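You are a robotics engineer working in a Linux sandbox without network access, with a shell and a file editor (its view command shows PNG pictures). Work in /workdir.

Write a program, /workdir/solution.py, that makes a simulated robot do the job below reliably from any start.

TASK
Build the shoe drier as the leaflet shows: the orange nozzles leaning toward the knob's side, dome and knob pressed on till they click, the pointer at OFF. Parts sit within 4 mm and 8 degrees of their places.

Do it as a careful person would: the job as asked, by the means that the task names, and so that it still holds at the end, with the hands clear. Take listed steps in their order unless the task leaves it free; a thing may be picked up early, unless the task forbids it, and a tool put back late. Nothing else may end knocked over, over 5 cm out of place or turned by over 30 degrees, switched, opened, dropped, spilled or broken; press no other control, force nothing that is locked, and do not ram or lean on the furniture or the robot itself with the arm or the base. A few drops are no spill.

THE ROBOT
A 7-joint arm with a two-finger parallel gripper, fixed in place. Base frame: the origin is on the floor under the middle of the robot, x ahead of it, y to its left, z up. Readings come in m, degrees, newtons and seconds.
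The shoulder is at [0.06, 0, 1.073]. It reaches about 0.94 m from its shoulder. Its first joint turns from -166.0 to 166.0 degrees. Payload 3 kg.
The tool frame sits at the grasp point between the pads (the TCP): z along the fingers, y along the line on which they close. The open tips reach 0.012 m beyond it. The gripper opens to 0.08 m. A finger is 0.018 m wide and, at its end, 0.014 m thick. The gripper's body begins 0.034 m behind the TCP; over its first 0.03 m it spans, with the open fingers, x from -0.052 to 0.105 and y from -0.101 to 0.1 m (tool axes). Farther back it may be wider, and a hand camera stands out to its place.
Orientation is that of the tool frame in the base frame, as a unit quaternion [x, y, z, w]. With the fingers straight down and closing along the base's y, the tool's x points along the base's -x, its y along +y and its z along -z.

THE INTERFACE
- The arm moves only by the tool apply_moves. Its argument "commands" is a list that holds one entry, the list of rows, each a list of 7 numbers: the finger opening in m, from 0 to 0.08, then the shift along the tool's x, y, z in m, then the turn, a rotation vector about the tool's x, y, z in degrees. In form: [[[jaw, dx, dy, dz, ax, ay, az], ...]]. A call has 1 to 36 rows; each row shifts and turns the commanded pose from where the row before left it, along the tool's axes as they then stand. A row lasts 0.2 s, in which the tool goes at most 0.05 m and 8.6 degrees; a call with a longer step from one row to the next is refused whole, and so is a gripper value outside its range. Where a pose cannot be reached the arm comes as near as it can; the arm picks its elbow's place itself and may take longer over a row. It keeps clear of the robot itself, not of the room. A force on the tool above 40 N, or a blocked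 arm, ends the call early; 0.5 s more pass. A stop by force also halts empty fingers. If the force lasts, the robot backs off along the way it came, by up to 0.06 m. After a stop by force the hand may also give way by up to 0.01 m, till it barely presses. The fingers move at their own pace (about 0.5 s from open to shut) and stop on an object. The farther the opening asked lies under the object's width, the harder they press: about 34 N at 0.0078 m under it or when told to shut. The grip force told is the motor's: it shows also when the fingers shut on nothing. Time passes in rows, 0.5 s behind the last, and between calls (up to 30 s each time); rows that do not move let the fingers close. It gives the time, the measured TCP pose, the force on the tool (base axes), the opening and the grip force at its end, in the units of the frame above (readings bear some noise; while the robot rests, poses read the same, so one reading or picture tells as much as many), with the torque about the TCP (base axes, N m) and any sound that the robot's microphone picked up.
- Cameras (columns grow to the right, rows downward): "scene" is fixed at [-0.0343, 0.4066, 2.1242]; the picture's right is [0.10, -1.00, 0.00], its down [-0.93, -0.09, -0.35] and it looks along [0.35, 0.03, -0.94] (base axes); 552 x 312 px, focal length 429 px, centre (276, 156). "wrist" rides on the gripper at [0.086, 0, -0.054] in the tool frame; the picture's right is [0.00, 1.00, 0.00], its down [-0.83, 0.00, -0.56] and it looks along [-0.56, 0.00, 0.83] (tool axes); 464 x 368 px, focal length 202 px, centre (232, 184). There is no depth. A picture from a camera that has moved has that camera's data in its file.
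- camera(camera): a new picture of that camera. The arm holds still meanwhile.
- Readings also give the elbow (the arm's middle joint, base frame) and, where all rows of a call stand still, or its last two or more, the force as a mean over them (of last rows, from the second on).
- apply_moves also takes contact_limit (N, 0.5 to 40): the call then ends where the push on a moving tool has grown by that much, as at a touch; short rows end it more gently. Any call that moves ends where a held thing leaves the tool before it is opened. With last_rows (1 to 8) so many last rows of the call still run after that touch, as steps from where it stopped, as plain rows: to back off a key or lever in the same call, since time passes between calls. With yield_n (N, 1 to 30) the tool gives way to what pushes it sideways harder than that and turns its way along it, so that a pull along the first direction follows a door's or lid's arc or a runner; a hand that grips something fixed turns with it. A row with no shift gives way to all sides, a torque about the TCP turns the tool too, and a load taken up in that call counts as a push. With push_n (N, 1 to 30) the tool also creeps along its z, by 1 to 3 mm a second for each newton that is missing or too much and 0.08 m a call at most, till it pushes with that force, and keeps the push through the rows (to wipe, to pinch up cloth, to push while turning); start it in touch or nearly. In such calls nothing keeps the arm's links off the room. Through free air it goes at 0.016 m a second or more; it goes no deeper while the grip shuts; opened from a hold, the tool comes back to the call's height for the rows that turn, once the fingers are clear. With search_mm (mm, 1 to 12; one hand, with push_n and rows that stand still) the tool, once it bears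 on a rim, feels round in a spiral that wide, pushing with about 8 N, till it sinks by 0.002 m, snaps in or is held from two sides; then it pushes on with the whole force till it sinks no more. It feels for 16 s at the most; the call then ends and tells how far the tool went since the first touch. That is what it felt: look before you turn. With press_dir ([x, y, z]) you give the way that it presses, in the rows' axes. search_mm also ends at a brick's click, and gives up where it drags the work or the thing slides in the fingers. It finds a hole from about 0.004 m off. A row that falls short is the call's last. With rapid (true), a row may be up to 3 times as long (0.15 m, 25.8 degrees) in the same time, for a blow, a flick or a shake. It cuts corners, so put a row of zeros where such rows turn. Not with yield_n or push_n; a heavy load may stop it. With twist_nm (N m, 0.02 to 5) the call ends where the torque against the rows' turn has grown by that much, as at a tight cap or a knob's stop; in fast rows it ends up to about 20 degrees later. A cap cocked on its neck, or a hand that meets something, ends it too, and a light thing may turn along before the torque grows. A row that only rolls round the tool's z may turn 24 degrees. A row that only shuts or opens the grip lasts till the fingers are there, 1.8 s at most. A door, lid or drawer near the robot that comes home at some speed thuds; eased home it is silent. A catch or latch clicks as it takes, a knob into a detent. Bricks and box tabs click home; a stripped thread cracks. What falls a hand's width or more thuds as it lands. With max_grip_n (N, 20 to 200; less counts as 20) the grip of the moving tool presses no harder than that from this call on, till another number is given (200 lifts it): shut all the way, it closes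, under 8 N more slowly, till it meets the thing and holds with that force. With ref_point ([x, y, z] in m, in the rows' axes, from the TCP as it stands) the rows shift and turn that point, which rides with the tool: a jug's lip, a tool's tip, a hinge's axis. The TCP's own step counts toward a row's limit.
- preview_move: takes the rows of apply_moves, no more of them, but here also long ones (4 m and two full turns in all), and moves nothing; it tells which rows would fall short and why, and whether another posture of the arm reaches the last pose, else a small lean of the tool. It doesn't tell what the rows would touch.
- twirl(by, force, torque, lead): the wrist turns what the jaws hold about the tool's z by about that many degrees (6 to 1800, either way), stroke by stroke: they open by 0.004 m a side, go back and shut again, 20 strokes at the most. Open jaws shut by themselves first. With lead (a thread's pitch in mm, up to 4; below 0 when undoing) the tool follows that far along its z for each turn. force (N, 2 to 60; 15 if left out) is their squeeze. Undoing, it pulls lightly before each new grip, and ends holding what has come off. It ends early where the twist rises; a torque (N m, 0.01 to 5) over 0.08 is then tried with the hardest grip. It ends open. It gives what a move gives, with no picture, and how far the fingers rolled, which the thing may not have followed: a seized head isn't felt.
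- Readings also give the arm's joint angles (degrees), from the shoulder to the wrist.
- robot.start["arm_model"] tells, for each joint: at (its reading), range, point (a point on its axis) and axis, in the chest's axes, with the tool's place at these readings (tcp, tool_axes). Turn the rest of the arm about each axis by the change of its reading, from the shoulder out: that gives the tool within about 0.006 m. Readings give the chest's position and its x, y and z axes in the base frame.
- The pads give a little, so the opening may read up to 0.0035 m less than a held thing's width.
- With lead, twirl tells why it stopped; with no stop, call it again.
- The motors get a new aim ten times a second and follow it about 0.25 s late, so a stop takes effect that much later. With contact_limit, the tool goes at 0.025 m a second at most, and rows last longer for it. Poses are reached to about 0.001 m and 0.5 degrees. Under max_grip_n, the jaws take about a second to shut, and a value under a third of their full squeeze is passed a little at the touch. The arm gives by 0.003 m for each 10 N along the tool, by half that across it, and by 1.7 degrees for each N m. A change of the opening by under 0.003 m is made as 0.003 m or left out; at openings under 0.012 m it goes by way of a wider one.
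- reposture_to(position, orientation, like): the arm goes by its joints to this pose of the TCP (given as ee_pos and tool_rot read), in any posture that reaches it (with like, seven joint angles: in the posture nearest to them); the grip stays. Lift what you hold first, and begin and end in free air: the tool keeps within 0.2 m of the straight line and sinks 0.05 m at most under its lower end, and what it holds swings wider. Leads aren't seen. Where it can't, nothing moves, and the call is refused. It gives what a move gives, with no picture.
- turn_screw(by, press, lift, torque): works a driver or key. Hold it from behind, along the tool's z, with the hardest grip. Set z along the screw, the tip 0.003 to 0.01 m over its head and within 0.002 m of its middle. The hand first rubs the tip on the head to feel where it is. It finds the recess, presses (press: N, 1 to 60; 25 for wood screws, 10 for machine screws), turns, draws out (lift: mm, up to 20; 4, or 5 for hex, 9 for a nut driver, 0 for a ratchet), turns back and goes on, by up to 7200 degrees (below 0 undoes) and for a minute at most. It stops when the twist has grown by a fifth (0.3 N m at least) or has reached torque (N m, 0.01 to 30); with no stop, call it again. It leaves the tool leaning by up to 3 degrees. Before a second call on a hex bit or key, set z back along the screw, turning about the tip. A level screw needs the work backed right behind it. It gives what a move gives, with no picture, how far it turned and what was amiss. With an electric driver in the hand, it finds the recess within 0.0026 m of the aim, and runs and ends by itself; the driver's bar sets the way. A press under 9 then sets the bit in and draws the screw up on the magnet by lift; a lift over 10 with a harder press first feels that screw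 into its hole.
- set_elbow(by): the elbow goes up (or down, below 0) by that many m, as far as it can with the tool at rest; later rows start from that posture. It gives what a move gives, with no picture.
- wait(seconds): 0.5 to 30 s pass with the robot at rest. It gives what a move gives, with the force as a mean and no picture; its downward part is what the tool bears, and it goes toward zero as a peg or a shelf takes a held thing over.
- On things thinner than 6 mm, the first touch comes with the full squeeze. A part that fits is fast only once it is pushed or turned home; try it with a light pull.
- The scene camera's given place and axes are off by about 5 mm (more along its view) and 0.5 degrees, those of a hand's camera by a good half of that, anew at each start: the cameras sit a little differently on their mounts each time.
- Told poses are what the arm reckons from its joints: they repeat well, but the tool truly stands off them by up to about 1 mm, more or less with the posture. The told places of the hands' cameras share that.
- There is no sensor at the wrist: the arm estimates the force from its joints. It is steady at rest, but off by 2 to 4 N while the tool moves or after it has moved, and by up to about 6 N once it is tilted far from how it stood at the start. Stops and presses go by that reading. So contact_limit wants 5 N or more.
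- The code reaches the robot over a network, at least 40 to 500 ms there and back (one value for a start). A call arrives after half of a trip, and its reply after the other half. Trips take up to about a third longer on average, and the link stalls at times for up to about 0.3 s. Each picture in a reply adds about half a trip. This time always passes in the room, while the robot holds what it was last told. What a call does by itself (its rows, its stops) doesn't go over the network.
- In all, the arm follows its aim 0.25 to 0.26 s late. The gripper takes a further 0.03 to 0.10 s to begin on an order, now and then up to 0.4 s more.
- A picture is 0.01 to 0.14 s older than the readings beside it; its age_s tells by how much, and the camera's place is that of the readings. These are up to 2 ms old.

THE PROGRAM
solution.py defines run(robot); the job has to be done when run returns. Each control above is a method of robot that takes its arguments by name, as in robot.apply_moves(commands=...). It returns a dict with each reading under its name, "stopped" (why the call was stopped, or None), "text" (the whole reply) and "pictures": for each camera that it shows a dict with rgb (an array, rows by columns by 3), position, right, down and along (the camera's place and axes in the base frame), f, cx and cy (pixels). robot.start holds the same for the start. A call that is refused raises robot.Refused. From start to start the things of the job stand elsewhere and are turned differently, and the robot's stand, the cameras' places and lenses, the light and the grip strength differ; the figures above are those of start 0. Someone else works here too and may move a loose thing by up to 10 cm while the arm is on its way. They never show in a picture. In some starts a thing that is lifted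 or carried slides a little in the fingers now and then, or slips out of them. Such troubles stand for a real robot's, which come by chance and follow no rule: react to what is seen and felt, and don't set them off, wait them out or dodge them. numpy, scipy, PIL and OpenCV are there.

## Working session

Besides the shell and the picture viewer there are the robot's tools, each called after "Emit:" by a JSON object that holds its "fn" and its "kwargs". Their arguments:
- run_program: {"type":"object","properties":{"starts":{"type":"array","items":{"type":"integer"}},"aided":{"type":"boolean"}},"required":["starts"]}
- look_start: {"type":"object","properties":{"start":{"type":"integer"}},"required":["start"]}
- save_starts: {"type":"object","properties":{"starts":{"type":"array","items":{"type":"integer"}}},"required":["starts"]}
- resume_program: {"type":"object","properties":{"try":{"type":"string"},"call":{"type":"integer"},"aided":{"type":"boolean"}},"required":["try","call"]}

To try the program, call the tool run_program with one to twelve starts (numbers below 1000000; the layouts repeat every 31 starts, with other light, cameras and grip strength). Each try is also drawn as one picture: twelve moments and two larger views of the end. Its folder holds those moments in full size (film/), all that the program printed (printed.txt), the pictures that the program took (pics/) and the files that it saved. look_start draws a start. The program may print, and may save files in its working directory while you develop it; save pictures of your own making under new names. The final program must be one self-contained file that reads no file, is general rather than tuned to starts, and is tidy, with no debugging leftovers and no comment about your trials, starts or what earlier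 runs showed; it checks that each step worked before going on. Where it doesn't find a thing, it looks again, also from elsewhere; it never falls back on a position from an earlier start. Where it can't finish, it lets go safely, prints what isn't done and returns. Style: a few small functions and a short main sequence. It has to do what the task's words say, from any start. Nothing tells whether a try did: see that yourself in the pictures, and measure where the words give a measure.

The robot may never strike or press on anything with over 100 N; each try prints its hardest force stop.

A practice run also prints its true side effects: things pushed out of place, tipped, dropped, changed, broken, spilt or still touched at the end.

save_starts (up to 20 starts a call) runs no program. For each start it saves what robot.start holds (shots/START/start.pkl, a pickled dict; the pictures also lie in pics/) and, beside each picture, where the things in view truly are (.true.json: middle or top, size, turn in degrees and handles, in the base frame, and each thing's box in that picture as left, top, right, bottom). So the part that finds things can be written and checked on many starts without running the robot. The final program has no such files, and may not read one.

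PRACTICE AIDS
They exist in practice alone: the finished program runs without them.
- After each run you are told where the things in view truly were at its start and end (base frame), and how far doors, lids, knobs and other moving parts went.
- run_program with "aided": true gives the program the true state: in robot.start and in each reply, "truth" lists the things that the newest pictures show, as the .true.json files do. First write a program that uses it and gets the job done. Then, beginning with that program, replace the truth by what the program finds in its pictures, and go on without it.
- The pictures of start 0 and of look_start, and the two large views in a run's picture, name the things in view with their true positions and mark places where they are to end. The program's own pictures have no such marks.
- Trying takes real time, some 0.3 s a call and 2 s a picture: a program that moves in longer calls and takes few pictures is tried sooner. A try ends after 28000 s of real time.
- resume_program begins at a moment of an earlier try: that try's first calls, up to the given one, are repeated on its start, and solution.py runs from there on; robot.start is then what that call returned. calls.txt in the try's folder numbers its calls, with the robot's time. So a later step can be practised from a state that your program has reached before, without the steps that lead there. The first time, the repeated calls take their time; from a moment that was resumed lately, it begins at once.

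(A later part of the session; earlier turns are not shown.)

```bash
cd /workdir && cat src/a_shapes.py src/b_vision.py
```

```text
"""Builds the shoe drier.

The wrist camera surveys the table, and models of the parts are fitted to the edges in its
pictures. Each part is then gripped, measured in the hand, set on its seat and checked.
Lengths are in metres and angles in degrees, unless a name or a comment says otherwise.
"""
import contextlib
import functools
import itertools
from dataclasses import dataclass, replace

import cv2
import numpy as np
from scipy import ndimage
from scipy.spatial import Delaunay, cKDTree
from scipy.spatial.transform import Rotation

TABLE = 0.74
SHOULDER = np.array([0.06, 0.0, 1.073])
UP = np.array([0.0, 0.0, 1.0])
HANDY_BEARING = 110  # farther round, the arm swings its elbow out


class Trouble(Exception):
    """A step did not go as planned."""


# ---------------------------------------------------------------- poses

def unit(v):
    return v / (np.linalg.norm(v, axis=-1, keepdims=True) + 1e-30)


def dot(a, b):
    return np.sum(a * b, axis=-1)


def cross2(a, b):
    return a[..., 0] * b[..., 1] - a[..., 1] * b[..., 0]


def frame(position=(0, 0, 0), turn=(0, 0, 0)):
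    """A 4 x 4 pose from a position and a rotation vector."""
    pose = np.eye(4)
    pose[:3, :3] = Rotation.from_rotvec(np.radians(turn)).as_matrix()
    pose[:3, 3] = position
    return pose


def upright(x, y, z, yaw=0.0):
    return frame((x, y, z), (0, 0, yaw))


def inverse(pose):
    return np.linalg.inv(pose)


def carry(pose, points):
    return points @ pose[:3, :3].T + pose[:3, 3]


def raised(pose, height):
    return frame(height * UP) @ pose


def turn_of(pose):
    return np.degrees(Rotation.from_matrix(pose[:3, :3]).as_rotvec())


def yaw_of(pose):
    return np.degrees(np.arctan2(pose[1, 0], pose[0, 0]))


def close(pose, other, distance, angle):
    step = inverse(pose) @ other
    return np.linalg.norm(step[:3, 3]) < distance and np.linalg.norm(turn_of(step)) < angle


def bearing_of(point):
    return np.degrees(np.arctan2(point[..., 1] - SHOULDER[1], point[..., 0] - SHOULDER[0]))


def reach_of(point):
    return np.linalg.norm((point - SHOULDER)[..., :2], axis=-1)


def around_robot(bearing, reach, height):
    return carry(upright(*SHOULDER[:2], height, bearing), np.array([reach, 0, 0]))


def tool_pose(position, heading, lean=0.0):
    """The tool with its camera facing the heading and its fingers leaning that way."""
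    return upright(*position, heading) @ frame(turn=(0, 180 - lean, 0))


# ---------------------------------------------------------------- shapes
# A shape is a set of lofts through rounded rectangles, in millimetres:
# (height, half length, half width, corner radius, centre x, centre y).

def rings(section, profile, at=(0, 0)):
    """The section, grown by each (height, offset) of the profile."""
    return [(z, *np.add(section, grow), *at) for z, grow in profile]


def solid(loft):
    def cap(ring):
        return (ring[0], *np.multiply(ring[1:4], 0.01), *ring[4:])
    return [cap(loft[0]), *loft, cap(loft[-1])]


def hollow(loft):
    return [*loft, loft[0]]


def puck(radius, height, foot, top, at=(0, 0), z=0):
    profile = [(z, -foot), (z + foot, 0), (z + height - top, 0), (z + height, -top)]
    return solid(rings([radius] * 3, profile, at))


def tube(section, height, wall, bevel, at=(0, 0), z=0):
    profile = [(z, -bevel), (z + bevel, 0), (z + height - bevel, 0), (z + height, -bevel),
               (z + height, -wall), (z, -wall)]
    return hollow(rings(section, profile, at))


def socket(section, height, at):
    return solid(rings(section, [(55, 0), (54.5 + height, 0), (55 + height, -0.5)], at))


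def nozzle(*sections):
    return solid([(z, a, b, r, 0, y) for z, a, b, r, y in sections])


class Shape:
    """A triangle mesh with its edges, and points spread over its surface."""

    def __init__(self, *lofts, facets=5):
        around = 4 * facets + 4
        angle = np.concatenate([np.linspace(k, k + 1, facets + 1) for k in range(4)]) * np.pi / 2
        corner = np.repeat([(1, 1), (-1, 1), (-1, -1), (1, -1)], facets + 1, axis=0)
        vertices, faces = [], []
        for loft in lofts:
            first, bands = around * len(vertices), len(loft) - 1
            closed = loft[0] == loft[-1]
            for z, a, b, r, x, y in loft[:bands + (not closed)]:
                r = min(r, 0.999 * a, 0.999 * b)
                xy = corner * (a - r, b - r) + r * np.c_[np.cos(angle), np.sin(angle)] + (x, y)
                vertices.append(np.c_[xy, np.full(around, z)] / 1000)
            band, i = np.divmod(np.arange(bands * around), around)
            low, high, j = band * around, (band + 1) % (bands + (not closed)) * around, (i + 1) % around
            faces += [first + np.c_[low + i, low + j, high + j], first + np.c_[low + i, high + j, high + i]]
        self.vertices, self.faces = np.vstack(vertices), np.vstack(faces)
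        owner = {(f[k - 1], f[k]): n for n, f in enumerate(self.faces.tolist()) for k in range(3)}
        self.edges = np.array([(a, b, n, owner[b, a]) for (a, b), n in owner.items() if (b, a) in owner])
        p, q, r = self.vertices[self.faces.T]
        self.normals = unit(np.cross(q - p, r - p))
        a, b, left, right = self.edges.T
        self.creases = (dot(self.normals[left], self.normals[right]) < 0.64) & (a < b)
        self.skin, self.height = self.spread(0.005), self.vertices[:, 2].max()
        self.middle = (self.vertices.min(axis=0) + self.vertices.max(axis=0)) / 2

    def spread(self, spacing):
        points = []
        for p, q, r in self.vertices[self.faces]:
            s, t = np.meshgrid(*(np.linspace(0, 1, 2 + int(np.linalg.norm(e) / spacing)) for e in (q - p, r - q)))
            points.append(p + s.reshape(-1, 1) * (q - p + t.reshape(-1, 1) * (r - q)))
        points = np.vstack(points)
        return points[np.unique(np.round(points / spacing), axis=0, return_index=True)[1]]


BIG_SOCKETS = [(-60, 34), (60, 34)]
GLOVE_SOCKETS = [(-120, -55), (120, -55)]
RING, SHAFT = (-45, -52), (45, -52)

SHAPES = {
    "base": Shape(solid(rings((149.5, 89.5, 5), [(8, 0), (51.2, 0), (55, -3.8)])),
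                  *(socket((16.4, 20.4, 12.3), 23.5, at) for at in BIG_SOCKETS),
                  *(socket((15.4, 12.4, 10.4), 23, at) for at in GLOVE_SOCKETS),
                  tube([22.4] * 3, 12, 3.9, 0.5, RING, 55),
                  puck(6.9, 1.5, 0.1, 0.1, SHAFT, 55), puck(2.7, 11.4, 0.1, 0.1, SHAFT, 55)),
    "plug": Shape(puck(17.95, 31.1, 1.5, 1.6), facets=8),
    "dome": Shape(puck(26.05, 37.3, 0.3, 3.3), facets=8),
    "knob": Shape(puck(15, 20, 0.2, 1.7), solid(rings((1.35, 6.3, 0.1), [(20, 0), (20.1, 0)], (0, 7.1))), facets=8),
    "collar": Shape(hollow(rings((16.9, 20.9, 12.6), [(0, 0), (0, 25.1), (8.4, 28), (8.4, 24.9), (2.6, 21.9),
                                                      (2.6, 3.2), (22, 3.2), (22, 0)]))),
    "long duct": Shape(tube((13, 17, 8.4), 159.6, 2.7, 1.3)),
    "short duct": Shape(tube((12.1, 9, 7), 99.6, 2.7, 1.3)),
    "shoe nozzle": Shape(nozzle((0, 16.4, 20.6, 12.8, 0), (21.3, 16.4, 20.6, 12.8, 0), (32.2, 17.1, 21.2, 13.1, -2.4),
                                (45.4, 17.4, 21.4, 14.9, -10.4), (55.8, 15.1, 19.2, 10.9, -21),
                                (61.5, 9.4, 12.5, 6, -31.3))),
    "glove nozzle": Shape(nozzle((0, 15.6, 12.5, 10.6, 0), (18.1, 15.6, 12.5, 10.6, 0), (29.1, 21.7, 10.8, 8.8, 0),
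                                 (35.4, 25, 10, 7.6, 0), (55.7, 25, 10, 8.2, 0), (65.3, 20, 7.9, 6.6, 0),
                                 (69.3, 10.2, 4.6, 2.6, 0))),
    "leaflet": Shape(solid([(0, 210, 96.5, 1, 0, 0), (265, 210, 2, 1, 0, 52)]), facets=1),
}


@dataclass(eq=False)
class Thing:
    kind: str
    pose: np.ndarray
    seat: object = None

    @property
    def shape(self):
        return SHAPES[self.kind]

    @property
    def corners(self):
        return carry(self.pose, self.shape.vertices)

    @property
    def middle(self):
        return carry(self.pose, self.shape.middle)

    @property
    def bottom(self):
        return self.corners[:, 2].min()

    @property
    def tilt(self):
        return np.degrees(np.arccos(np.clip(self.pose[2, 2], -1, 1)))

    @property
    def fallen(self):
        return self.tilt > 45

    def flipped(self):
        """Its pose with its ends exchanged."""
        return self.pose @ frame(self.shape.height * UP, (180, 0, 0))

    def straightened(self):
        """Its pose when stood exactly upright."""
        return upright(*self.middle[:2], self.bottom, yaw_of(self.pose)) @ frame(-self.shape.middle * (1, 1, 0))

    def spun(self, yaw):
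        """Its pose after a turn about the vertical through its middle."""
        return upright(*self.middle, yaw) @ frame(-self.middle) @ self.pose

    def resting(self, place):
        """Its pose after a shift that brings its middle over the place, and its lowest point down to it."""
        return frame(place - np.r_[self.middle[:2], self.bottom]) @ self.pose


def without(things, thing):
    return [other for other in things if other is not thing]


@dataclass(eq=False)
class Seat:
    kind: str
    place: np.ndarray  # in the base's frame


LEAFLET_STEPS = [("plug", [RING], 55), ("dome", [RING], 55), ("knob", [SHAFT], 57), ("collar", BIG_SOCKETS, 55),
                 ("long duct", BIG_SOCKETS, 55), ("shoe nozzle", BIG_SOCKETS, 193.4),
                 ("short duct", GLOVE_SOCKETS, 55), ("glove nozzle", GLOVE_SOCKETS, 137)]
SEATS = [Seat(kind, frame(np.r_[at, height] / 1000)) for kind, places, height in LEAFLET_STEPS for at in places]


def assembly(pose, seats):
    """The base at this pose, followed by the parts on these seats."""
    return [Thing("base", pose)] + [Thing(seat.kind, pose @ seat.place, seat) for seat in seats]


# ---------------------------------------------------------------- pictures
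# A colour is told by its log brightness, redness and blueness against the table's:
# their means, their spreads, and how redness follows brightness and blueness both.

COLOURS = {
    "wood": ((0.1, 0.0, 0.0), (0.45, 0.028, 0.035), (-0.04, 0.03, -0.6)),
    "green": ((0.4, -0.32, 0.1), (0.3, 0.022, 0.022), (0.0, 0.06, 0.2)),
    "white": ((0.5, -0.16, 0.14), (0.35, 0.025, 0.025), (-0.05, 0.09, -0.7)),
    "grey": ((-0.3, -0.22, 0.2), (0.45, 0.028, 0.028), (0.0, 0.02, -0.2)),
    "cedar": ((0.05, 0.22, -0.11), (0.35, 0.047, 0.036), (-0.11, 0.16, -0.85)),
    "orange": ((0.0, 0.42, -0.49), (0.35, 0.05, 0.08), (-0.16, 0.28, -2.0)),
    "yellow": ((0.3, 0.0, -0.85), (0.35, 0.035, 0.16), (-0.14, 0.34, -2.2)),
}
WOOD, GREEN, WHITE, GREY, CEDAR, ORANGE, YELLOW = np.eye(len(COLOURS), dtype=np.float32)
COLOUR_OF = {"base": GREEN, "plug": CEDAR, "dome": WHITE + GREY, "knob": GREY, "collar": GREY,
             "long duct": WHITE + GREY, "short duct": WHITE + GREY, "shoe nozzle": ORANGE + 0.3 * CEDAR,
             "glove nozzle": YELLOW, "leaflet": 1 - WOOD}
FINGER = [(0.009, -0.001, 0.014, 0.010), (0.009, -0.001, 0.016, -0.009), (0.011, 0.009, 0.027, -0.022),
          (0.011, 0.008, 0.027, -0.045)]


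def log_colour(rgb):
    log = np.log(rgb + 8.0)
    return np.stack([log[..., 1], log[..., 0] - log[..., 1], log[..., 2] - log[..., 1]], axis=-1)


def sample(image, pixels):
    """The image between its pixels; zero outside it."""
    flat = np.float32(pixels).reshape(-1, 2)
    grid = np.resize(flat, (len(flat) // 1024 + 1, 1024, 2))
    values = cv2.remap(image, grid, None, cv2.INTER_LINEAR).reshape(-1, *image.shape[2:])
    return values[:len(flat)].reshape(*np.shape(pixels)[:-1], *image.shape[2:])


class Camera:
    """What is learnt about a camera: how it truly sits on its mount, and the table's colour in it."""

    def __init__(self):
        self.offset = np.eye(4)
        self.table_colour = None


class View:
    """A picture with its camera's pose and, for the wrist camera, the tool's pose and opening."""

    def __init__(self, picture, camera, tool=None, opening=None):
        self.rgb, self.camera, self.tool, self.opening = np.float32(picture["rgb"]), camera, tool, opening
        self.mount = frame(picture["position"])
        self.mount[:3, :3] = np.transpose([picture["right"], picture["down"], picture["along"]])
        self.focal, self.centre = picture["f"], np.array([picture["cx"], picture["cy"]]) - 0.5

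    @property
    def pose(self):
        return self.mount @ self.camera.offset

    def project(self, points):
        local = carry(inverse(self.pose), points)
        depth = local[..., 2]
        return self.focal * local[..., :2] / np.maximum(depth, 1e-3)[..., None] + self.centre, depth

    def refresh(self):
        """Forgets what was worked out with an earlier offset of the camera."""
        for name in ("usable", "shares"):
            vars(self).pop(name, None)

    def usable(self):
        """The pixels that the hand does not cover."""
        mask = np.pad(np.ones(np.subtract(self.rgb.shape[:2], 6), np.float32), 3)
        if self.tool is not None:
            for side, stretch in itertools.product((-1, 1), zip(FINGER, FINGER[1:])):
                corners = [(sign * x, side * (self.opening / 2 + y), z)
                           for x, *ys, z in stretch for y in ys for sign in (-1, 1)]
                pixels = np.int32(np.round(self.project(carry(self.tool, np.array(corners)))[0]))
                cv2.fillConvexPoly(mask, cv2.convexHull(pixels), 0)
            mask[int(self.project(carry(self.tool, np.array([0.021, 0, -0.034])))[0][1]) - 6:] = 0
        return cv2.erode(mask, np.ones((5, 5)))

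    def shares(self):
        """For each pixel, the chance of each of the colours."""
        seen = log_colour(cv2.GaussianBlur(self.rgb, (0, 0), 0.6)) - self.camera.table_colour
        odds = []
        for mean, spread, slope in COLOURS.values():
            light, red, blue = np.moveaxis(seen - mean, -1, 0)
            red = red - slope[0] * light
            blue = blue - slope[1] * light - slope[2] * red
            distance = (light / spread[0]) ** 2 + (red / spread[1]) ** 2 + (blue / spread[2]) ** 2
            odds.append((1 + distance / 6) ** -4.5 / np.prod(spread))
        return np.float32(np.stack(odds, axis=-1) * (self.usable / (sum(odds) + 1))[..., None])


def table_colour(views, points):
    """The commonest of the redder colours at these points of the table."""
    seen = []
    for view in views:
        pixels = view.project(points)[0]
        seen.append(log_colour(sample(view.rgb, pixels)[sample(view.usable, pixels) > 0.9]))
    seen = np.vstack(seen)
    colour = np.median(seen[seen[:, 1] >= np.percentile(seen[:, 1], 65)], axis=0)
    for _ in range(5):
        colour = np.median(seen[np.linalg.norm((seen - colour) * (0.2, 1, 1), axis=1) < 0.1], axis=0)
    return colour


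# ---------------------------------------------------------------- fitting shapes to edges
# A slack tells how far a thing may be from its expected pose: three shifts and three turns.

ON_TABLE = (0.02, 0.02, 0.0003, 0.05, 0.05, 30)
LYING = (0.02, 0.02, 0.0003, 1.5, 1.5, 30)
IN_HAND = (0.0015, 0.0015, 0.0007, 1.5, 1.5, 3)
UNDER_HAND = (0.003, 0.003, 0.0007, 0.2, 0.2, 1)
IN_SOCKET = (0.0003, 0.0003, 0.0005, 1, 1, 2)
ON_SEAT = (0.0007, 0.0007, 0.003, 1, 1, 5)
ON_MOUNT = (0.004, 0.004, 0.004, 0.8, 0.8, 0.8)
ANYHOW = (0.02, 0.02, 0.02, 30, 30, 30)
FIXED = (1e-9,) * 6
NEAREST = 0.02  # what lies nearer to the camera is not seen
CLOSE_UP = (4, 3, 2, 1.5, 1, 0.7)  # how many pixels away edges are sought, round by round


def hidden(view, pixels, depth, things):
    """Which of these projected points lie behind one of the things."""
    behind = np.zeros(len(pixels), bool)
    for thing in things:
        corners, depths = view.project(thing.corners)
        near = np.flatnonzero(((pixels >= corners.min(axis=0)) & (pixels <= corners.max(axis=0))).all(axis=1))
        if len(near):
            a, b, c = corners[thing.shape.faces.T]
            area = cross2(c - a, b - a) * (depths[thing.shape.faces].min(axis=1) > NEAREST)
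            faces, area = thing.shape.faces[area > 1e-3], area[area > 1e-3]
            triangles = corners[faces]
            low, high = triangles.min(axis=1), triangles.max(axis=1)
            u, v = pixels[near].T[..., None]
            point, face = np.nonzero((u >= low[:, 0]) & (u <= high[:, 0]) & (v >= low[:, 1]) & (v <= high[:, 1]))
            arms = triangles[face] - pixels[near[point], None]
            weights = cross2(np.roll(arms, 1, axis=1), np.roll(arms, -1, axis=1)) / area[face, None]
            nearer = dot(weights, 1 / depths[faces[face]]) * (depth[near[point]] - 0.0015) > 1
            behind[near[point[nearer & (weights >= 0).all(axis=1)]]] = True
    return behind


def contours(thing, view):
    """The starts and the ends of the thing's contours and creases, as far as they lie before the camera."""
    shape, vertices = thing.shape, thing.corners
    depth = view.project(vertices)[1]
    front = dot(shape.normals, carry(inverse(thing.pose), view.pose[:3, 3]) - shape.vertices[shape.faces[:, 0]]) > 0
    a, b, left, right = shape.edges.T
    ends = shape.edges[front[left] & (~front[right] | shape.creases) & (np.maximum(depth[a], depth[b]) > NEAREST), :2].T
    cut = np.maximum(NEAREST - depth[ends], 0) / (np.ptp(depth[ends], axis=0) + 1e-9)
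    return vertices[ends] + cut[..., None] * (vertices[ends[::-1]] - vertices[ends])


def outline(thing, view, others):
    """Points on the thing's visible contours and creases, with their outward normals in the picture."""
    ends = contours(thing, view)
    pixels, depth = view.project(ends)
    lengths = np.linalg.norm(pixels[1] - pixels[0], axis=1)
    along = np.arange(1, lengths.sum(), 2.0)
    edge = np.searchsorted(np.cumsum(lengths), along)
    part = 1 - (np.cumsum(lengths)[edge] - along) / lengths[edge]
    weights = np.array([1 - part, part]) / depth[:, edge]
    points = np.sum(ends[:, edge] * (weights / weights.sum(axis=0))[..., None], axis=0)
    normals = unit(pixels[1] - pixels[0])[edge, ::-1] * (-1, 1)
    pixels, depth = view.project(points)
    keep = np.flatnonzero(sample(view.usable, pixels) > 0.9)
    keep = keep[~hidden(view, pixels[keep] + 0.4 * normals[keep], depth[keep], {thing, *others})]
    return points[keep], normals[keep]


def nearest_edges(view, pixels, normals, width):
    """How far along each normal the picture has an edge, and how clear that edge is (0 to 1)."""
    steps = np.arange(-3 * width - 1.5, 3 * width + 1.6, 0.25)
    line = pixels[:, None] + steps[:, None] * normals[:, None]
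    sideways = normals[:, None, ::-1] * (1, -1)
    profile = np.mean([sample(view.rgb, line + k * sideways) for k in (-1, 0, 1)], axis=0)
    profile = ndimage.gaussian_filter1d(profile ** 1.5 / (3 * profile.mean(axis=1, keepdims=True) + 12), 1.5, axis=1)
    slope, steps = np.linalg.norm(profile[:, 4:] - profile[:, :-4], axis=-1), steps[3:-3]
    before, here, after = slope[:, :-2], slope[:, 1:-1], slope[:, 2:]
    merit = ((here >= after) & (here > before)) * np.sqrt(here) * np.exp(-0.5 * (steps / width) ** 2)
    best = np.arange(len(pixels)), merit.argmax(axis=1)
    bend = np.minimum(before[best] - 2 * here[best] + after[best], -1e-6)
    offsets = steps[best[1]] + np.clip(0.125 * (before[best] - after[best]) / bend, -0.2, 0.2)
    return offsets, here[best] ** 2 / (here[best] ** 2 + 0.5) * (merit[best] > 0)


def motion_rows(points, pulls, axes):
    """How far each point goes along its pull for a small shift and turn in these axes."""
    return np.c_[pulls @ axes[:3, :3], np.radians(np.cross(points - axes[:3, 3], pulls) @ axes[:3, :3])]


def fit(thing, views, others, slack, widths=CLOSE_UP, axes=None, camera_slack=FIXED):
    """Moves the thing (in these axes) and the camera on its mount until the edges in the views are met."""
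    camera = views[0].camera
    axes = frame(thing.pose[:3, 3]) if axes is None else axes
    stiffness = np.diag(np.r_[slack, camera_slack] ** -2.0)
    moved = np.zeros(12)
    for width in widths:
        matrix, pull = stiffness.copy(), -stiffness @ moved
        for view in views:
            points, normals = outline(thing, view, others)
            pixels, depth = view.project(points)
            offsets, weights = nearest_edges(view, pixels, normals, width)
            weights = weights / (1 + (offsets / (0.7 * width)) ** 2) ** 2
            pulls = np.c_[normals * view.focal, -dot(normals, pixels - view.centre)] / depth[:, None]
            pulls = pulls @ view.pose[:3, :3].T
            rows = np.c_[motion_rows(points, pulls, axes), -motion_rows(points, pulls, view.pose)]
            matrix += rows.T @ (rows * weights[:, None])
            pull += rows.T @ (weights * offsets)
        step = np.linalg.solve(matrix, pull)
        moved += step
        thing.pose = axes @ frame(step[:3], step[3:6]) @ inverse(axes) @ thing.pose
        camera.offset = camera.offset @ frame(step[6:9], step[9:])


def agreement(thing, views, others):
    """How well the views show the thing's edges and colour at its pose (0 to 1)."""
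    edges, colours = [], []
    for view in views:
        points, normals = outline(thing, view, others)
        pixels = view.project(points)[0]
        offsets, weights = nearest_edges(view, pixels, normals, 1)
        edges.append(np.sqrt(weights) * np.exp(-0.5 * (offsets / 0.7) ** 2))
        colours.append(sample(view.shares, pixels - 2.5 * normals) @ COLOUR_OF[thing.kind])
    edges, colours = np.concatenate(edges), np.concatenate(colours)
    return edges.sum() / (len(edges) + 15) * min(1.0, 0.1 + 3 * colours.sum() / (len(edges) + 1))


def best_fit(kind, poses, views, others, slack, widths=CLOSE_UP, axes=None):
    """The agreement and the pose of the best of the fits that start from these poses."""
    trials = [Thing(kind, pose) for pose in poses]
    for thing in trials:
        fit(thing, views, others, slack, widths, axes)
    return max(((agreement(thing, views, others), thing.pose) for thing in trials), key=lambda trial: trial[0])


def refuted(thing, views, others):
    """Whether the views ought to show the thing at its pose, but do not."""
    shown = sum(len(outline(thing, view, others)[0]) for view in views)
    return shown > 60 and best_fit(thing.kind, [thing.pose], views, others, ON_SEAT, (2, 1))[0] < 0.38
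```

```bash
cd /workdir && cat src/c_find.py
```

```text
# ---------------------------------------------------------------- finding things

CELL = 0.004
LEVELS = np.array([0.005, 0.015, 0.025, 0.038, 0.052, 0.068, 0.09, 0.115, 0.14, 0.158, 0.19])
YAWS = {"plug": [0], "dome": [0], "knob": [0], "shoe nozzle": range(0, 360, 30)}
ALIKE_AT_BOTH_ENDS = ["plug", "dome", "knob", "long duct", "short duct"]
MARKS = {"knob": np.linspace(0.005, 0.011, 7),  # radii along the white pointer
         "dome": np.linspace(0.005, 0.016, 5)}  # radii of the three dark vent rings and of the gaps between them
FALLS = {  # the turns that bring a part into the poses in which it may lie
    "plug": [(0, 90, 0)], "dome": [(0, 90, 0)], "knob": [(0, 90, 0)], "collar": [],
    "long duct": [(0, 90, 0), (90, 0, 0)], "short duct": [(90, 0, 0), (0, 90, 0)], "glove nozzle": [(93.7, 0, 0)],
    "shoe nozzle": [(0, 89, 0), (0, -89, 0), (68, 0, 0), (-143, 0, 0)]}


def table_grid(centre, half, cell=CELL):
    steps = np.arange(-half, half, cell)
    x, y = np.meshgrid(centre[0] + steps, centre[1] + steps, indexing="ij")
    return np.stack([x, y, np.full_like(x, TABLE)], axis=-1)


def footprint(points, grow=0.0):
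    """The points' outline from above, grown, as a mask of cells around the origin."""
    half = int((abs(points[:, :2]).max() + max(grow, 0)) / CELL) + 2
    mask = np.ones((8 * half + 4, 8 * half + 4), np.uint8)
    cv2.fillConvexPoly(mask, cv2.convexHull(np.int32(points[:, 1::-1] / CELL * 4 + 4 * half + 2)), 0)
    distance = cv2.distanceTransform(mask, cv2.DIST_L2, 3) * CELL / 4
    return cv2.resize(np.float32(distance <= grow), None, fx=0.25, fy=0.25, interpolation=cv2.INTER_AREA)


def means(image, points):
    """For each cell, the image's mean under the points and in a band around them."""
    inner, outer = footprint(points, 0.002), footprint(points, 0.02)
    under, both = cv2.filter2D(image, -1, inner), cv2.filter2D(image, -1, outer)
    return under / inner.sum(), (both - under) / (outer.sum() - inner.sum())


def patches(thing):
    """Points of the thing's convex pieces, each with the colours that it may show."""
    skin = thing.shape.skin
    if thing.kind != "base":
        return [(skin, np.maximum(COLOUR_OF[thing.kind], WHITE + GREY))]
    top = skin[skin[:, 2] > 0.054]
    return [(skin, GREEN)] + [(top[np.linalg.norm(top[:, :2] * 1000 - at, axis=1) < radius], WHITE + GREY)
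                              for places, radius in ((BIG_SOCKETS + [RING], 24), (GLOVE_SOCKETS, 18), ([SHAFT], 8))
                              for at in places]


def unexplained(view, known):
    """The view's colours without those that the known things account for."""
    shares = view.shares.copy()
    for thing in known:
        for points, colours in patches(thing):
            pixels, depth = view.project(carry(thing.pose, points))
            if np.any(depth > 0.03):
                mask = np.zeros(shares.shape[:2], np.uint8)
                cv2.fillConvexPoly(mask, cv2.convexHull(np.int32(np.round(pixels[depth > 0.03]))), 1)
                shares[cv2.dilate(mask, np.ones((5, 5))) > 0] *= 1 - colours
    return shares


class Votes:
    """The colours that the views agree on above a part of the table, the known things left out."""

    def __init__(self, views, centre, half, known=()):
        self.views, self.grid = views, table_grid(centre, half)
        pictures, self.levels = [unexplained(view, known) for view in views], []
        for height in LEVELS:
            total = sum(sample(picture, view.project(self.grid + height * UP)[0])
                        for view, picture in zip(views, pictures))
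            self.levels.append(total / np.maximum(total.sum(axis=-1, keepdims=True), min(len(views), 2.5)))

    def likeness(self, kind, rest):
        """For each cell, how much the space above it looks like this kind of thing resting so."""
        skin = carry(rest, SHAPES[kind].skin)
        if kind == "leaflet":
            under, around = means(self.levels[0] @ WOOD, skin)
            return around - 4 * under
        top, body, around, above = skin[:, 2].max(), [], [], []
        for height, level in zip(LEVELS, self.levels):
            own = level @ COLOUR_OF[kind]
            section = footprint(skin[abs(skin[:, 2] - min(height, top)) < 0.005])
            if height < top:
                body.append(cv2.filter2D(own - 0.3 * (level @ WOOD), -1, section / section.sum()))
                around.append(own)
            elif top + 0.015 < height < top + 0.06:
                above.append(cv2.filter2D(own, -1, section / section.sum()))
        beyond = means(np.mean(around, axis=0), skin)[1] + 0.3 * sum(above) / max(len(above), 1)
        return np.mean(body, axis=0) - beyond

    def bare_places(self, area):
        """Places in this area of the table that show nothing but wood, and are handy for the arm."""
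        wood = ndimage.uniform_filter(self.levels[0] @ WOOD, 15)[::4, ::4]
        grid = self.grid[::4, ::4]
        handy = (abs(reach_of(grid) - 0.57) < 0.16) & (abs(bearing_of(grid)) < HANDY_BEARING)
        return grid[(wood > 0.6) & (area.find_simplex(grid[..., :2]) >= 0) & handy]

    def guesses(self, kind, rests, known):
        """The likely places of such a thing, best first, each with its likeness and its best poses."""
        scores = np.array([self.likeness(kind, rest) for rest in rests])
        best = scores.max(axis=0)
        cells = np.argwhere((best == ndimage.maximum_filter(best, 7)) & (best > 0.05))
        for i, j in cells[np.argsort(-best[tuple(cells.T)])]:
            if not any(covers(thing, self.grid[i, j], 0.008) for thing in known):
                yield best[i, j], [frame(self.grid[i, j]) @ rests[n] for n in np.argsort(-scores[:, i, j])[:6]]


def covers(thing, place, margin):
    """Whether the thing stands over this place of the table."""
    hull = cv2.convexHull(np.float32(thing.corners[:, :2]))
    return cv2.pointPolygonTest(hull, (float(place[0]), float(place[1])), True) > -margin


def apart(parts, known):
    """The parts that stand neither in a known thing nor in one that comes before them."""
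    kept = []
    for part in parts:
        if not any(covers(other, part.middle, 0.004) for other in known + kept):
            kept.append(part)
    return kept


def standing(yaws):
    return [upright(0, 0, 0, yaw) for yaw in yaws]


def lying(kind, fall):
    pose = Thing(kind, frame(turn=fall)).resting(np.zeros(3))
    return [turned @ pose for turned in standing(range(0, 360, 10))]


def best_views(views, point, count):
    """The nearest views that show this point."""
    def remoteness(view):
        pixel, depth = view.project(point)
        return depth + 10 * (sample(view.usable, pixel[None])[0] < 0.9)
    return sorted(views, key=remoteness)[:count]


def read_top(part, views, others):
    """How clearly the views show the marks on the top of a knob or a dome (below zero: a plain face),
    and the part's pose, which is turned to the pointer in the case of a knob."""
    angles, radii = np.arange(0, 360, 5), MARKS[part.kind]
    spokes = np.array([carry(upright(0, 0, part.shape.height, angle), np.outer(radii, (0, 1, 0))) for angle in angles])
    spokes, light, sight = carry(part.pose, spokes), np.zeros(spokes.shape[:2]), 0
    for view in views:
        pixels, depth = view.project(spokes)
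        weight = max(0, unit(view.pose[:3, 3] - spokes[0, 0]) @ part.pose[:3, 2] - 0.3) * (0.3 / depth.mean()) ** 2
        rim, resolved = pixels[::6, -1], part.kind == "knob" or depth.mean() < 0.22
        if resolved and sample(view.usable, rim).min() > 0.9 and not hidden(view, rim, depth[::6, -1], others).any():
            light, sight = light + weight * np.log(sample(view.rgb, pixels).mean(axis=2) + 8), sight + weight
    if part.kind == "dome":
        return light[:, 1::2].mean() - light[:, ::2].mean() - 0.12 * sight, part.pose
    light = ndimage.gaussian_filter1d(light.mean(axis=1) - np.median(light.mean(axis=1)), 2, mode="wrap")
    return light.max() - 0.25 * sight, part.pose @ upright(0, 0, 0, angles[light.argmax()] * bool(sight))


def settle(kind, poses, views, others):
    """The part on the table that fits the views best, starting from these poses, after its agreement with them."""
    trials = [Thing(kind, pose) for pose in poses]
    views = best_views(views, trials[0].middle, 5)
    near = views[0].project(trials[0].middle)[1] < 0.22
    for part in trials:
        fit(part, views, others, ON_TABLE, (6, 4) * int(near) + (3, 2, 1.5))
        if kind in MARKS:
            ends = [read_top(Thing(kind, pose), views, others) for pose in (part.pose, part.flipped())]
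            part.pose = max(ends, key=lambda end: end[0])[1]
        fit(part, views, others, LYING if part.tilt > 5 else ON_TABLE, (1, 1), frame(part.middle))
    return max(((agreement(part, views, others), part) for part in trials), key=lambda trial: trial[0])


def nudged(poses, shift, turn, random):
    """The poses, each shifted and turned at random by about so much."""
    steps = np.tile(np.eye(4), (len(poses), 1, 1))
    steps[:, :3, :3] = Rotation.from_rotvec(random.normal(0, turn, (len(poses), 3)), degrees=True).as_matrix()
    steps[:, :3, 3] = random.normal(0, shift, (len(poses), 3))
    return poses @ steps


def fit_freely(kind, poses, views, others, random):
    """The agreement and the part that fits best, starting from these poses and then from turns of the best."""
    trial = functools.partial(best_fit, kind, views=views, others=others, slack=ANYHOW, widths=(4, 3, 2, 1.5, 1))
    pose, middle = trial(poses)[1], frame(SHAPES[kind].middle)
    quarter_turns = np.array([frame(turn=turn) for turn in Rotation.create_group("O").as_rotvec(degrees=True)])
    for turn in (0, 25, 10):
        turns = nudged([frame()] * 14, 0.001, turn, random) if turn else quarter_turns
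        pose = trial([pose, *pose @ middle @ turns @ inverse(middle)])[1]
    part = Thing(kind, pose)
    if kind in ALIKE_AT_BOTH_ENDS and part.tilt > 90:
        part.pose = part.flipped()
    return settle(kind, [part.straightened() if part.tilt < 7 else part.pose], views, others)


def find_tumbled(views, kind, known):
    """Such parts in any pose, as on the base or leaning on something, each after its likeness and agreement.
    Random poses are nudged until the part covers its colour in all the views, and are then fitted."""
    random, shape = np.random.default_rng(0), SHAPES[kind]
    probes, size = random.choice(shape.skin, 60) - shape.middle, np.ptp(shape.skin, axis=0).max()
    signs = [cv2.GaussianBlur(unexplained(view, known) @ COLOUR_OF[kind] - 0.5 * view.shares @ (WOOD + GREEN),
                              (0, 0), 1) for view in views]

    def support(points):
        return np.mean([sample(sign, view.project(points)[0]) for view, sign in zip(views, signs)], axis=0)

    space = np.array([table_grid(SHOULDER, 0.85, 0.01) + z * UP for z in np.arange(0.01, 0.13, 0.01)])
    amount = ndimage.gaussian_filter(np.maximum(support(space), 0) ** 2 * (reach_of(space) < 0.85), 0.8)
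    peaks = amount == ndimage.maximum_filter(amount, 7)
    for peak in space[peaks][np.argsort(-amount[peaks])[:5]]:
        poses, merits = nudged([frame(peak)] * 80, 0, 180, random), np.full(80, -np.inf)
        for step in np.geomspace(0.3, 0.03, 40):
            rivals = nudged(poses, step * size / 3, step * 40, random)
            theirs = support(rivals[:, None, :3, 3] + probes @ rivals[:, :3, :3].transpose(0, 2, 1)).mean(axis=1)
            poses[theirs > merits], merits = rivals[theirs > merits], np.maximum(theirs, merits)
        if merits.max() > 0.15:
            starts = poses[np.argsort(-merits)[:40:2]] @ frame(-shape.middle)
            yield merits.max(), *fit_freely(kind, starts, best_views(views, peak, 5), known, random)


def find_parts(votes, kind, count, known):
    """Up to so many parts of this kind, besides the known things. Where too few stand on the table,
    they are sought lying on it, and then in any pose."""
    trials, sure = [], []
    for rests in [standing(YAWS.get(kind, range(0, 180, 30)))] + [lying(kind, fall) for fall in FALLS[kind]]:
        if len(sure) < count:
            for likeness, poses in itertools.islice(votes.guesses(kind, rests, known + sure), count - len(sure) + 2):
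                score, part = settle(kind, poses, votes.views, known + sure)
                if score + likeness / 2 > 0.4 and (score > 0.42 or not part.fallen):
                    trials.append((likeness, score, part))
            sure = apart([part for _, score, part in trials if score > 0.6 and not part.fallen], known)
    trials = [trial for trial in trials if apart([trial[2]], known) and reach_of(trial[2].middle) < 0.9]
    sure = apart([part for _, score, part in trials if score > 0.6], [])
    if len(sure) < count:
        trials += [(likeness, score - 0.06, part)
                   for likeness, score, part in find_tumbled(votes.views, kind, known + sure) if score > 0.5]
    return apart([part for _, _, part in sorted(trials, key=lambda trial: -trial[0] - 4 * trial[1])], [])[:count]


def find_base(views, place, seats):
    """The pose of the base near this place, with parts on these seats. Fitting the bare base also tells
    how the camera sits on its mount."""
    camera, offset, trials = views[0].camera, views[0].camera.offset, []
    guesses = Votes(views, place, 0.35).guesses("base", standing(range(0, 180, 4)), [])
    for (_, poses), turn in itertools.product(itertools.islice(guesses, 3), (0, 180)):
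        (base, *parts), camera.offset = assembly(poses[0] @ upright(0, 0, 0, turn), seats), offset
        fit(base, views, parts, ON_TABLE, (8, 6, 5) + CLOSE_UP, camera_slack=FIXED if seats else ON_MOUNT)
        things = assembly(base.pose, seats)
        scores = [agreement(thing, views, things) for thing in things]
        if scores[0] > 0.35:
            trials.append((sum(scores), base.pose, camera.offset))
    _, pose, camera.offset = max(trials, key=lambda trial: trial[0], default=(0, None, offset))
    if pose is None:
        raise Trouble("the drier's base was not found")
    return upright(*pose[:2, 3], TABLE, yaw_of(pose))


def find_leaflet(views, drier):
    """The leaflet's board, which faces the robot from behind the drier; a list of one or none."""
    rests = standing(bearing_of(drier[0].middle) - 90 + np.arange(-36, 37, 3))
    for _, poses in Votes(views, drier[0].middle, 0.6, drier).guesses("leaflet", rests, drier):
        leaflet = Thing("leaflet", poses[0])
        fit(leaflet, views, drier, ON_TABLE, (6, 4, 3, 2, 1))
        return [leaflet]
    return []


def rough_base_place(view):
    """Where a view from high above shows the most green within the arm's reach."""
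    grid = table_grid(SHOULDER, 0.9, 0.01)
    pixels = view.project(grid + 0.055 * UP)[0]
    colour = log_colour(sample(view.rgb, pixels))
    seen = (sample(view.usable, pixels) > 0.9) & (abs(reach_of(grid) - 0.65) < 0.25)
    colour -= np.median(colour[seen], axis=0)
    green = seen & (colour[..., 1] < -0.15) & (abs(colour[..., 1] + colour[..., 2] + 0.27) < 0.14)
    amount = ndimage.uniform_filter(np.float32(green), 17)
    return grid[np.unravel_index(amount.argmax(), amount.shape)]
```

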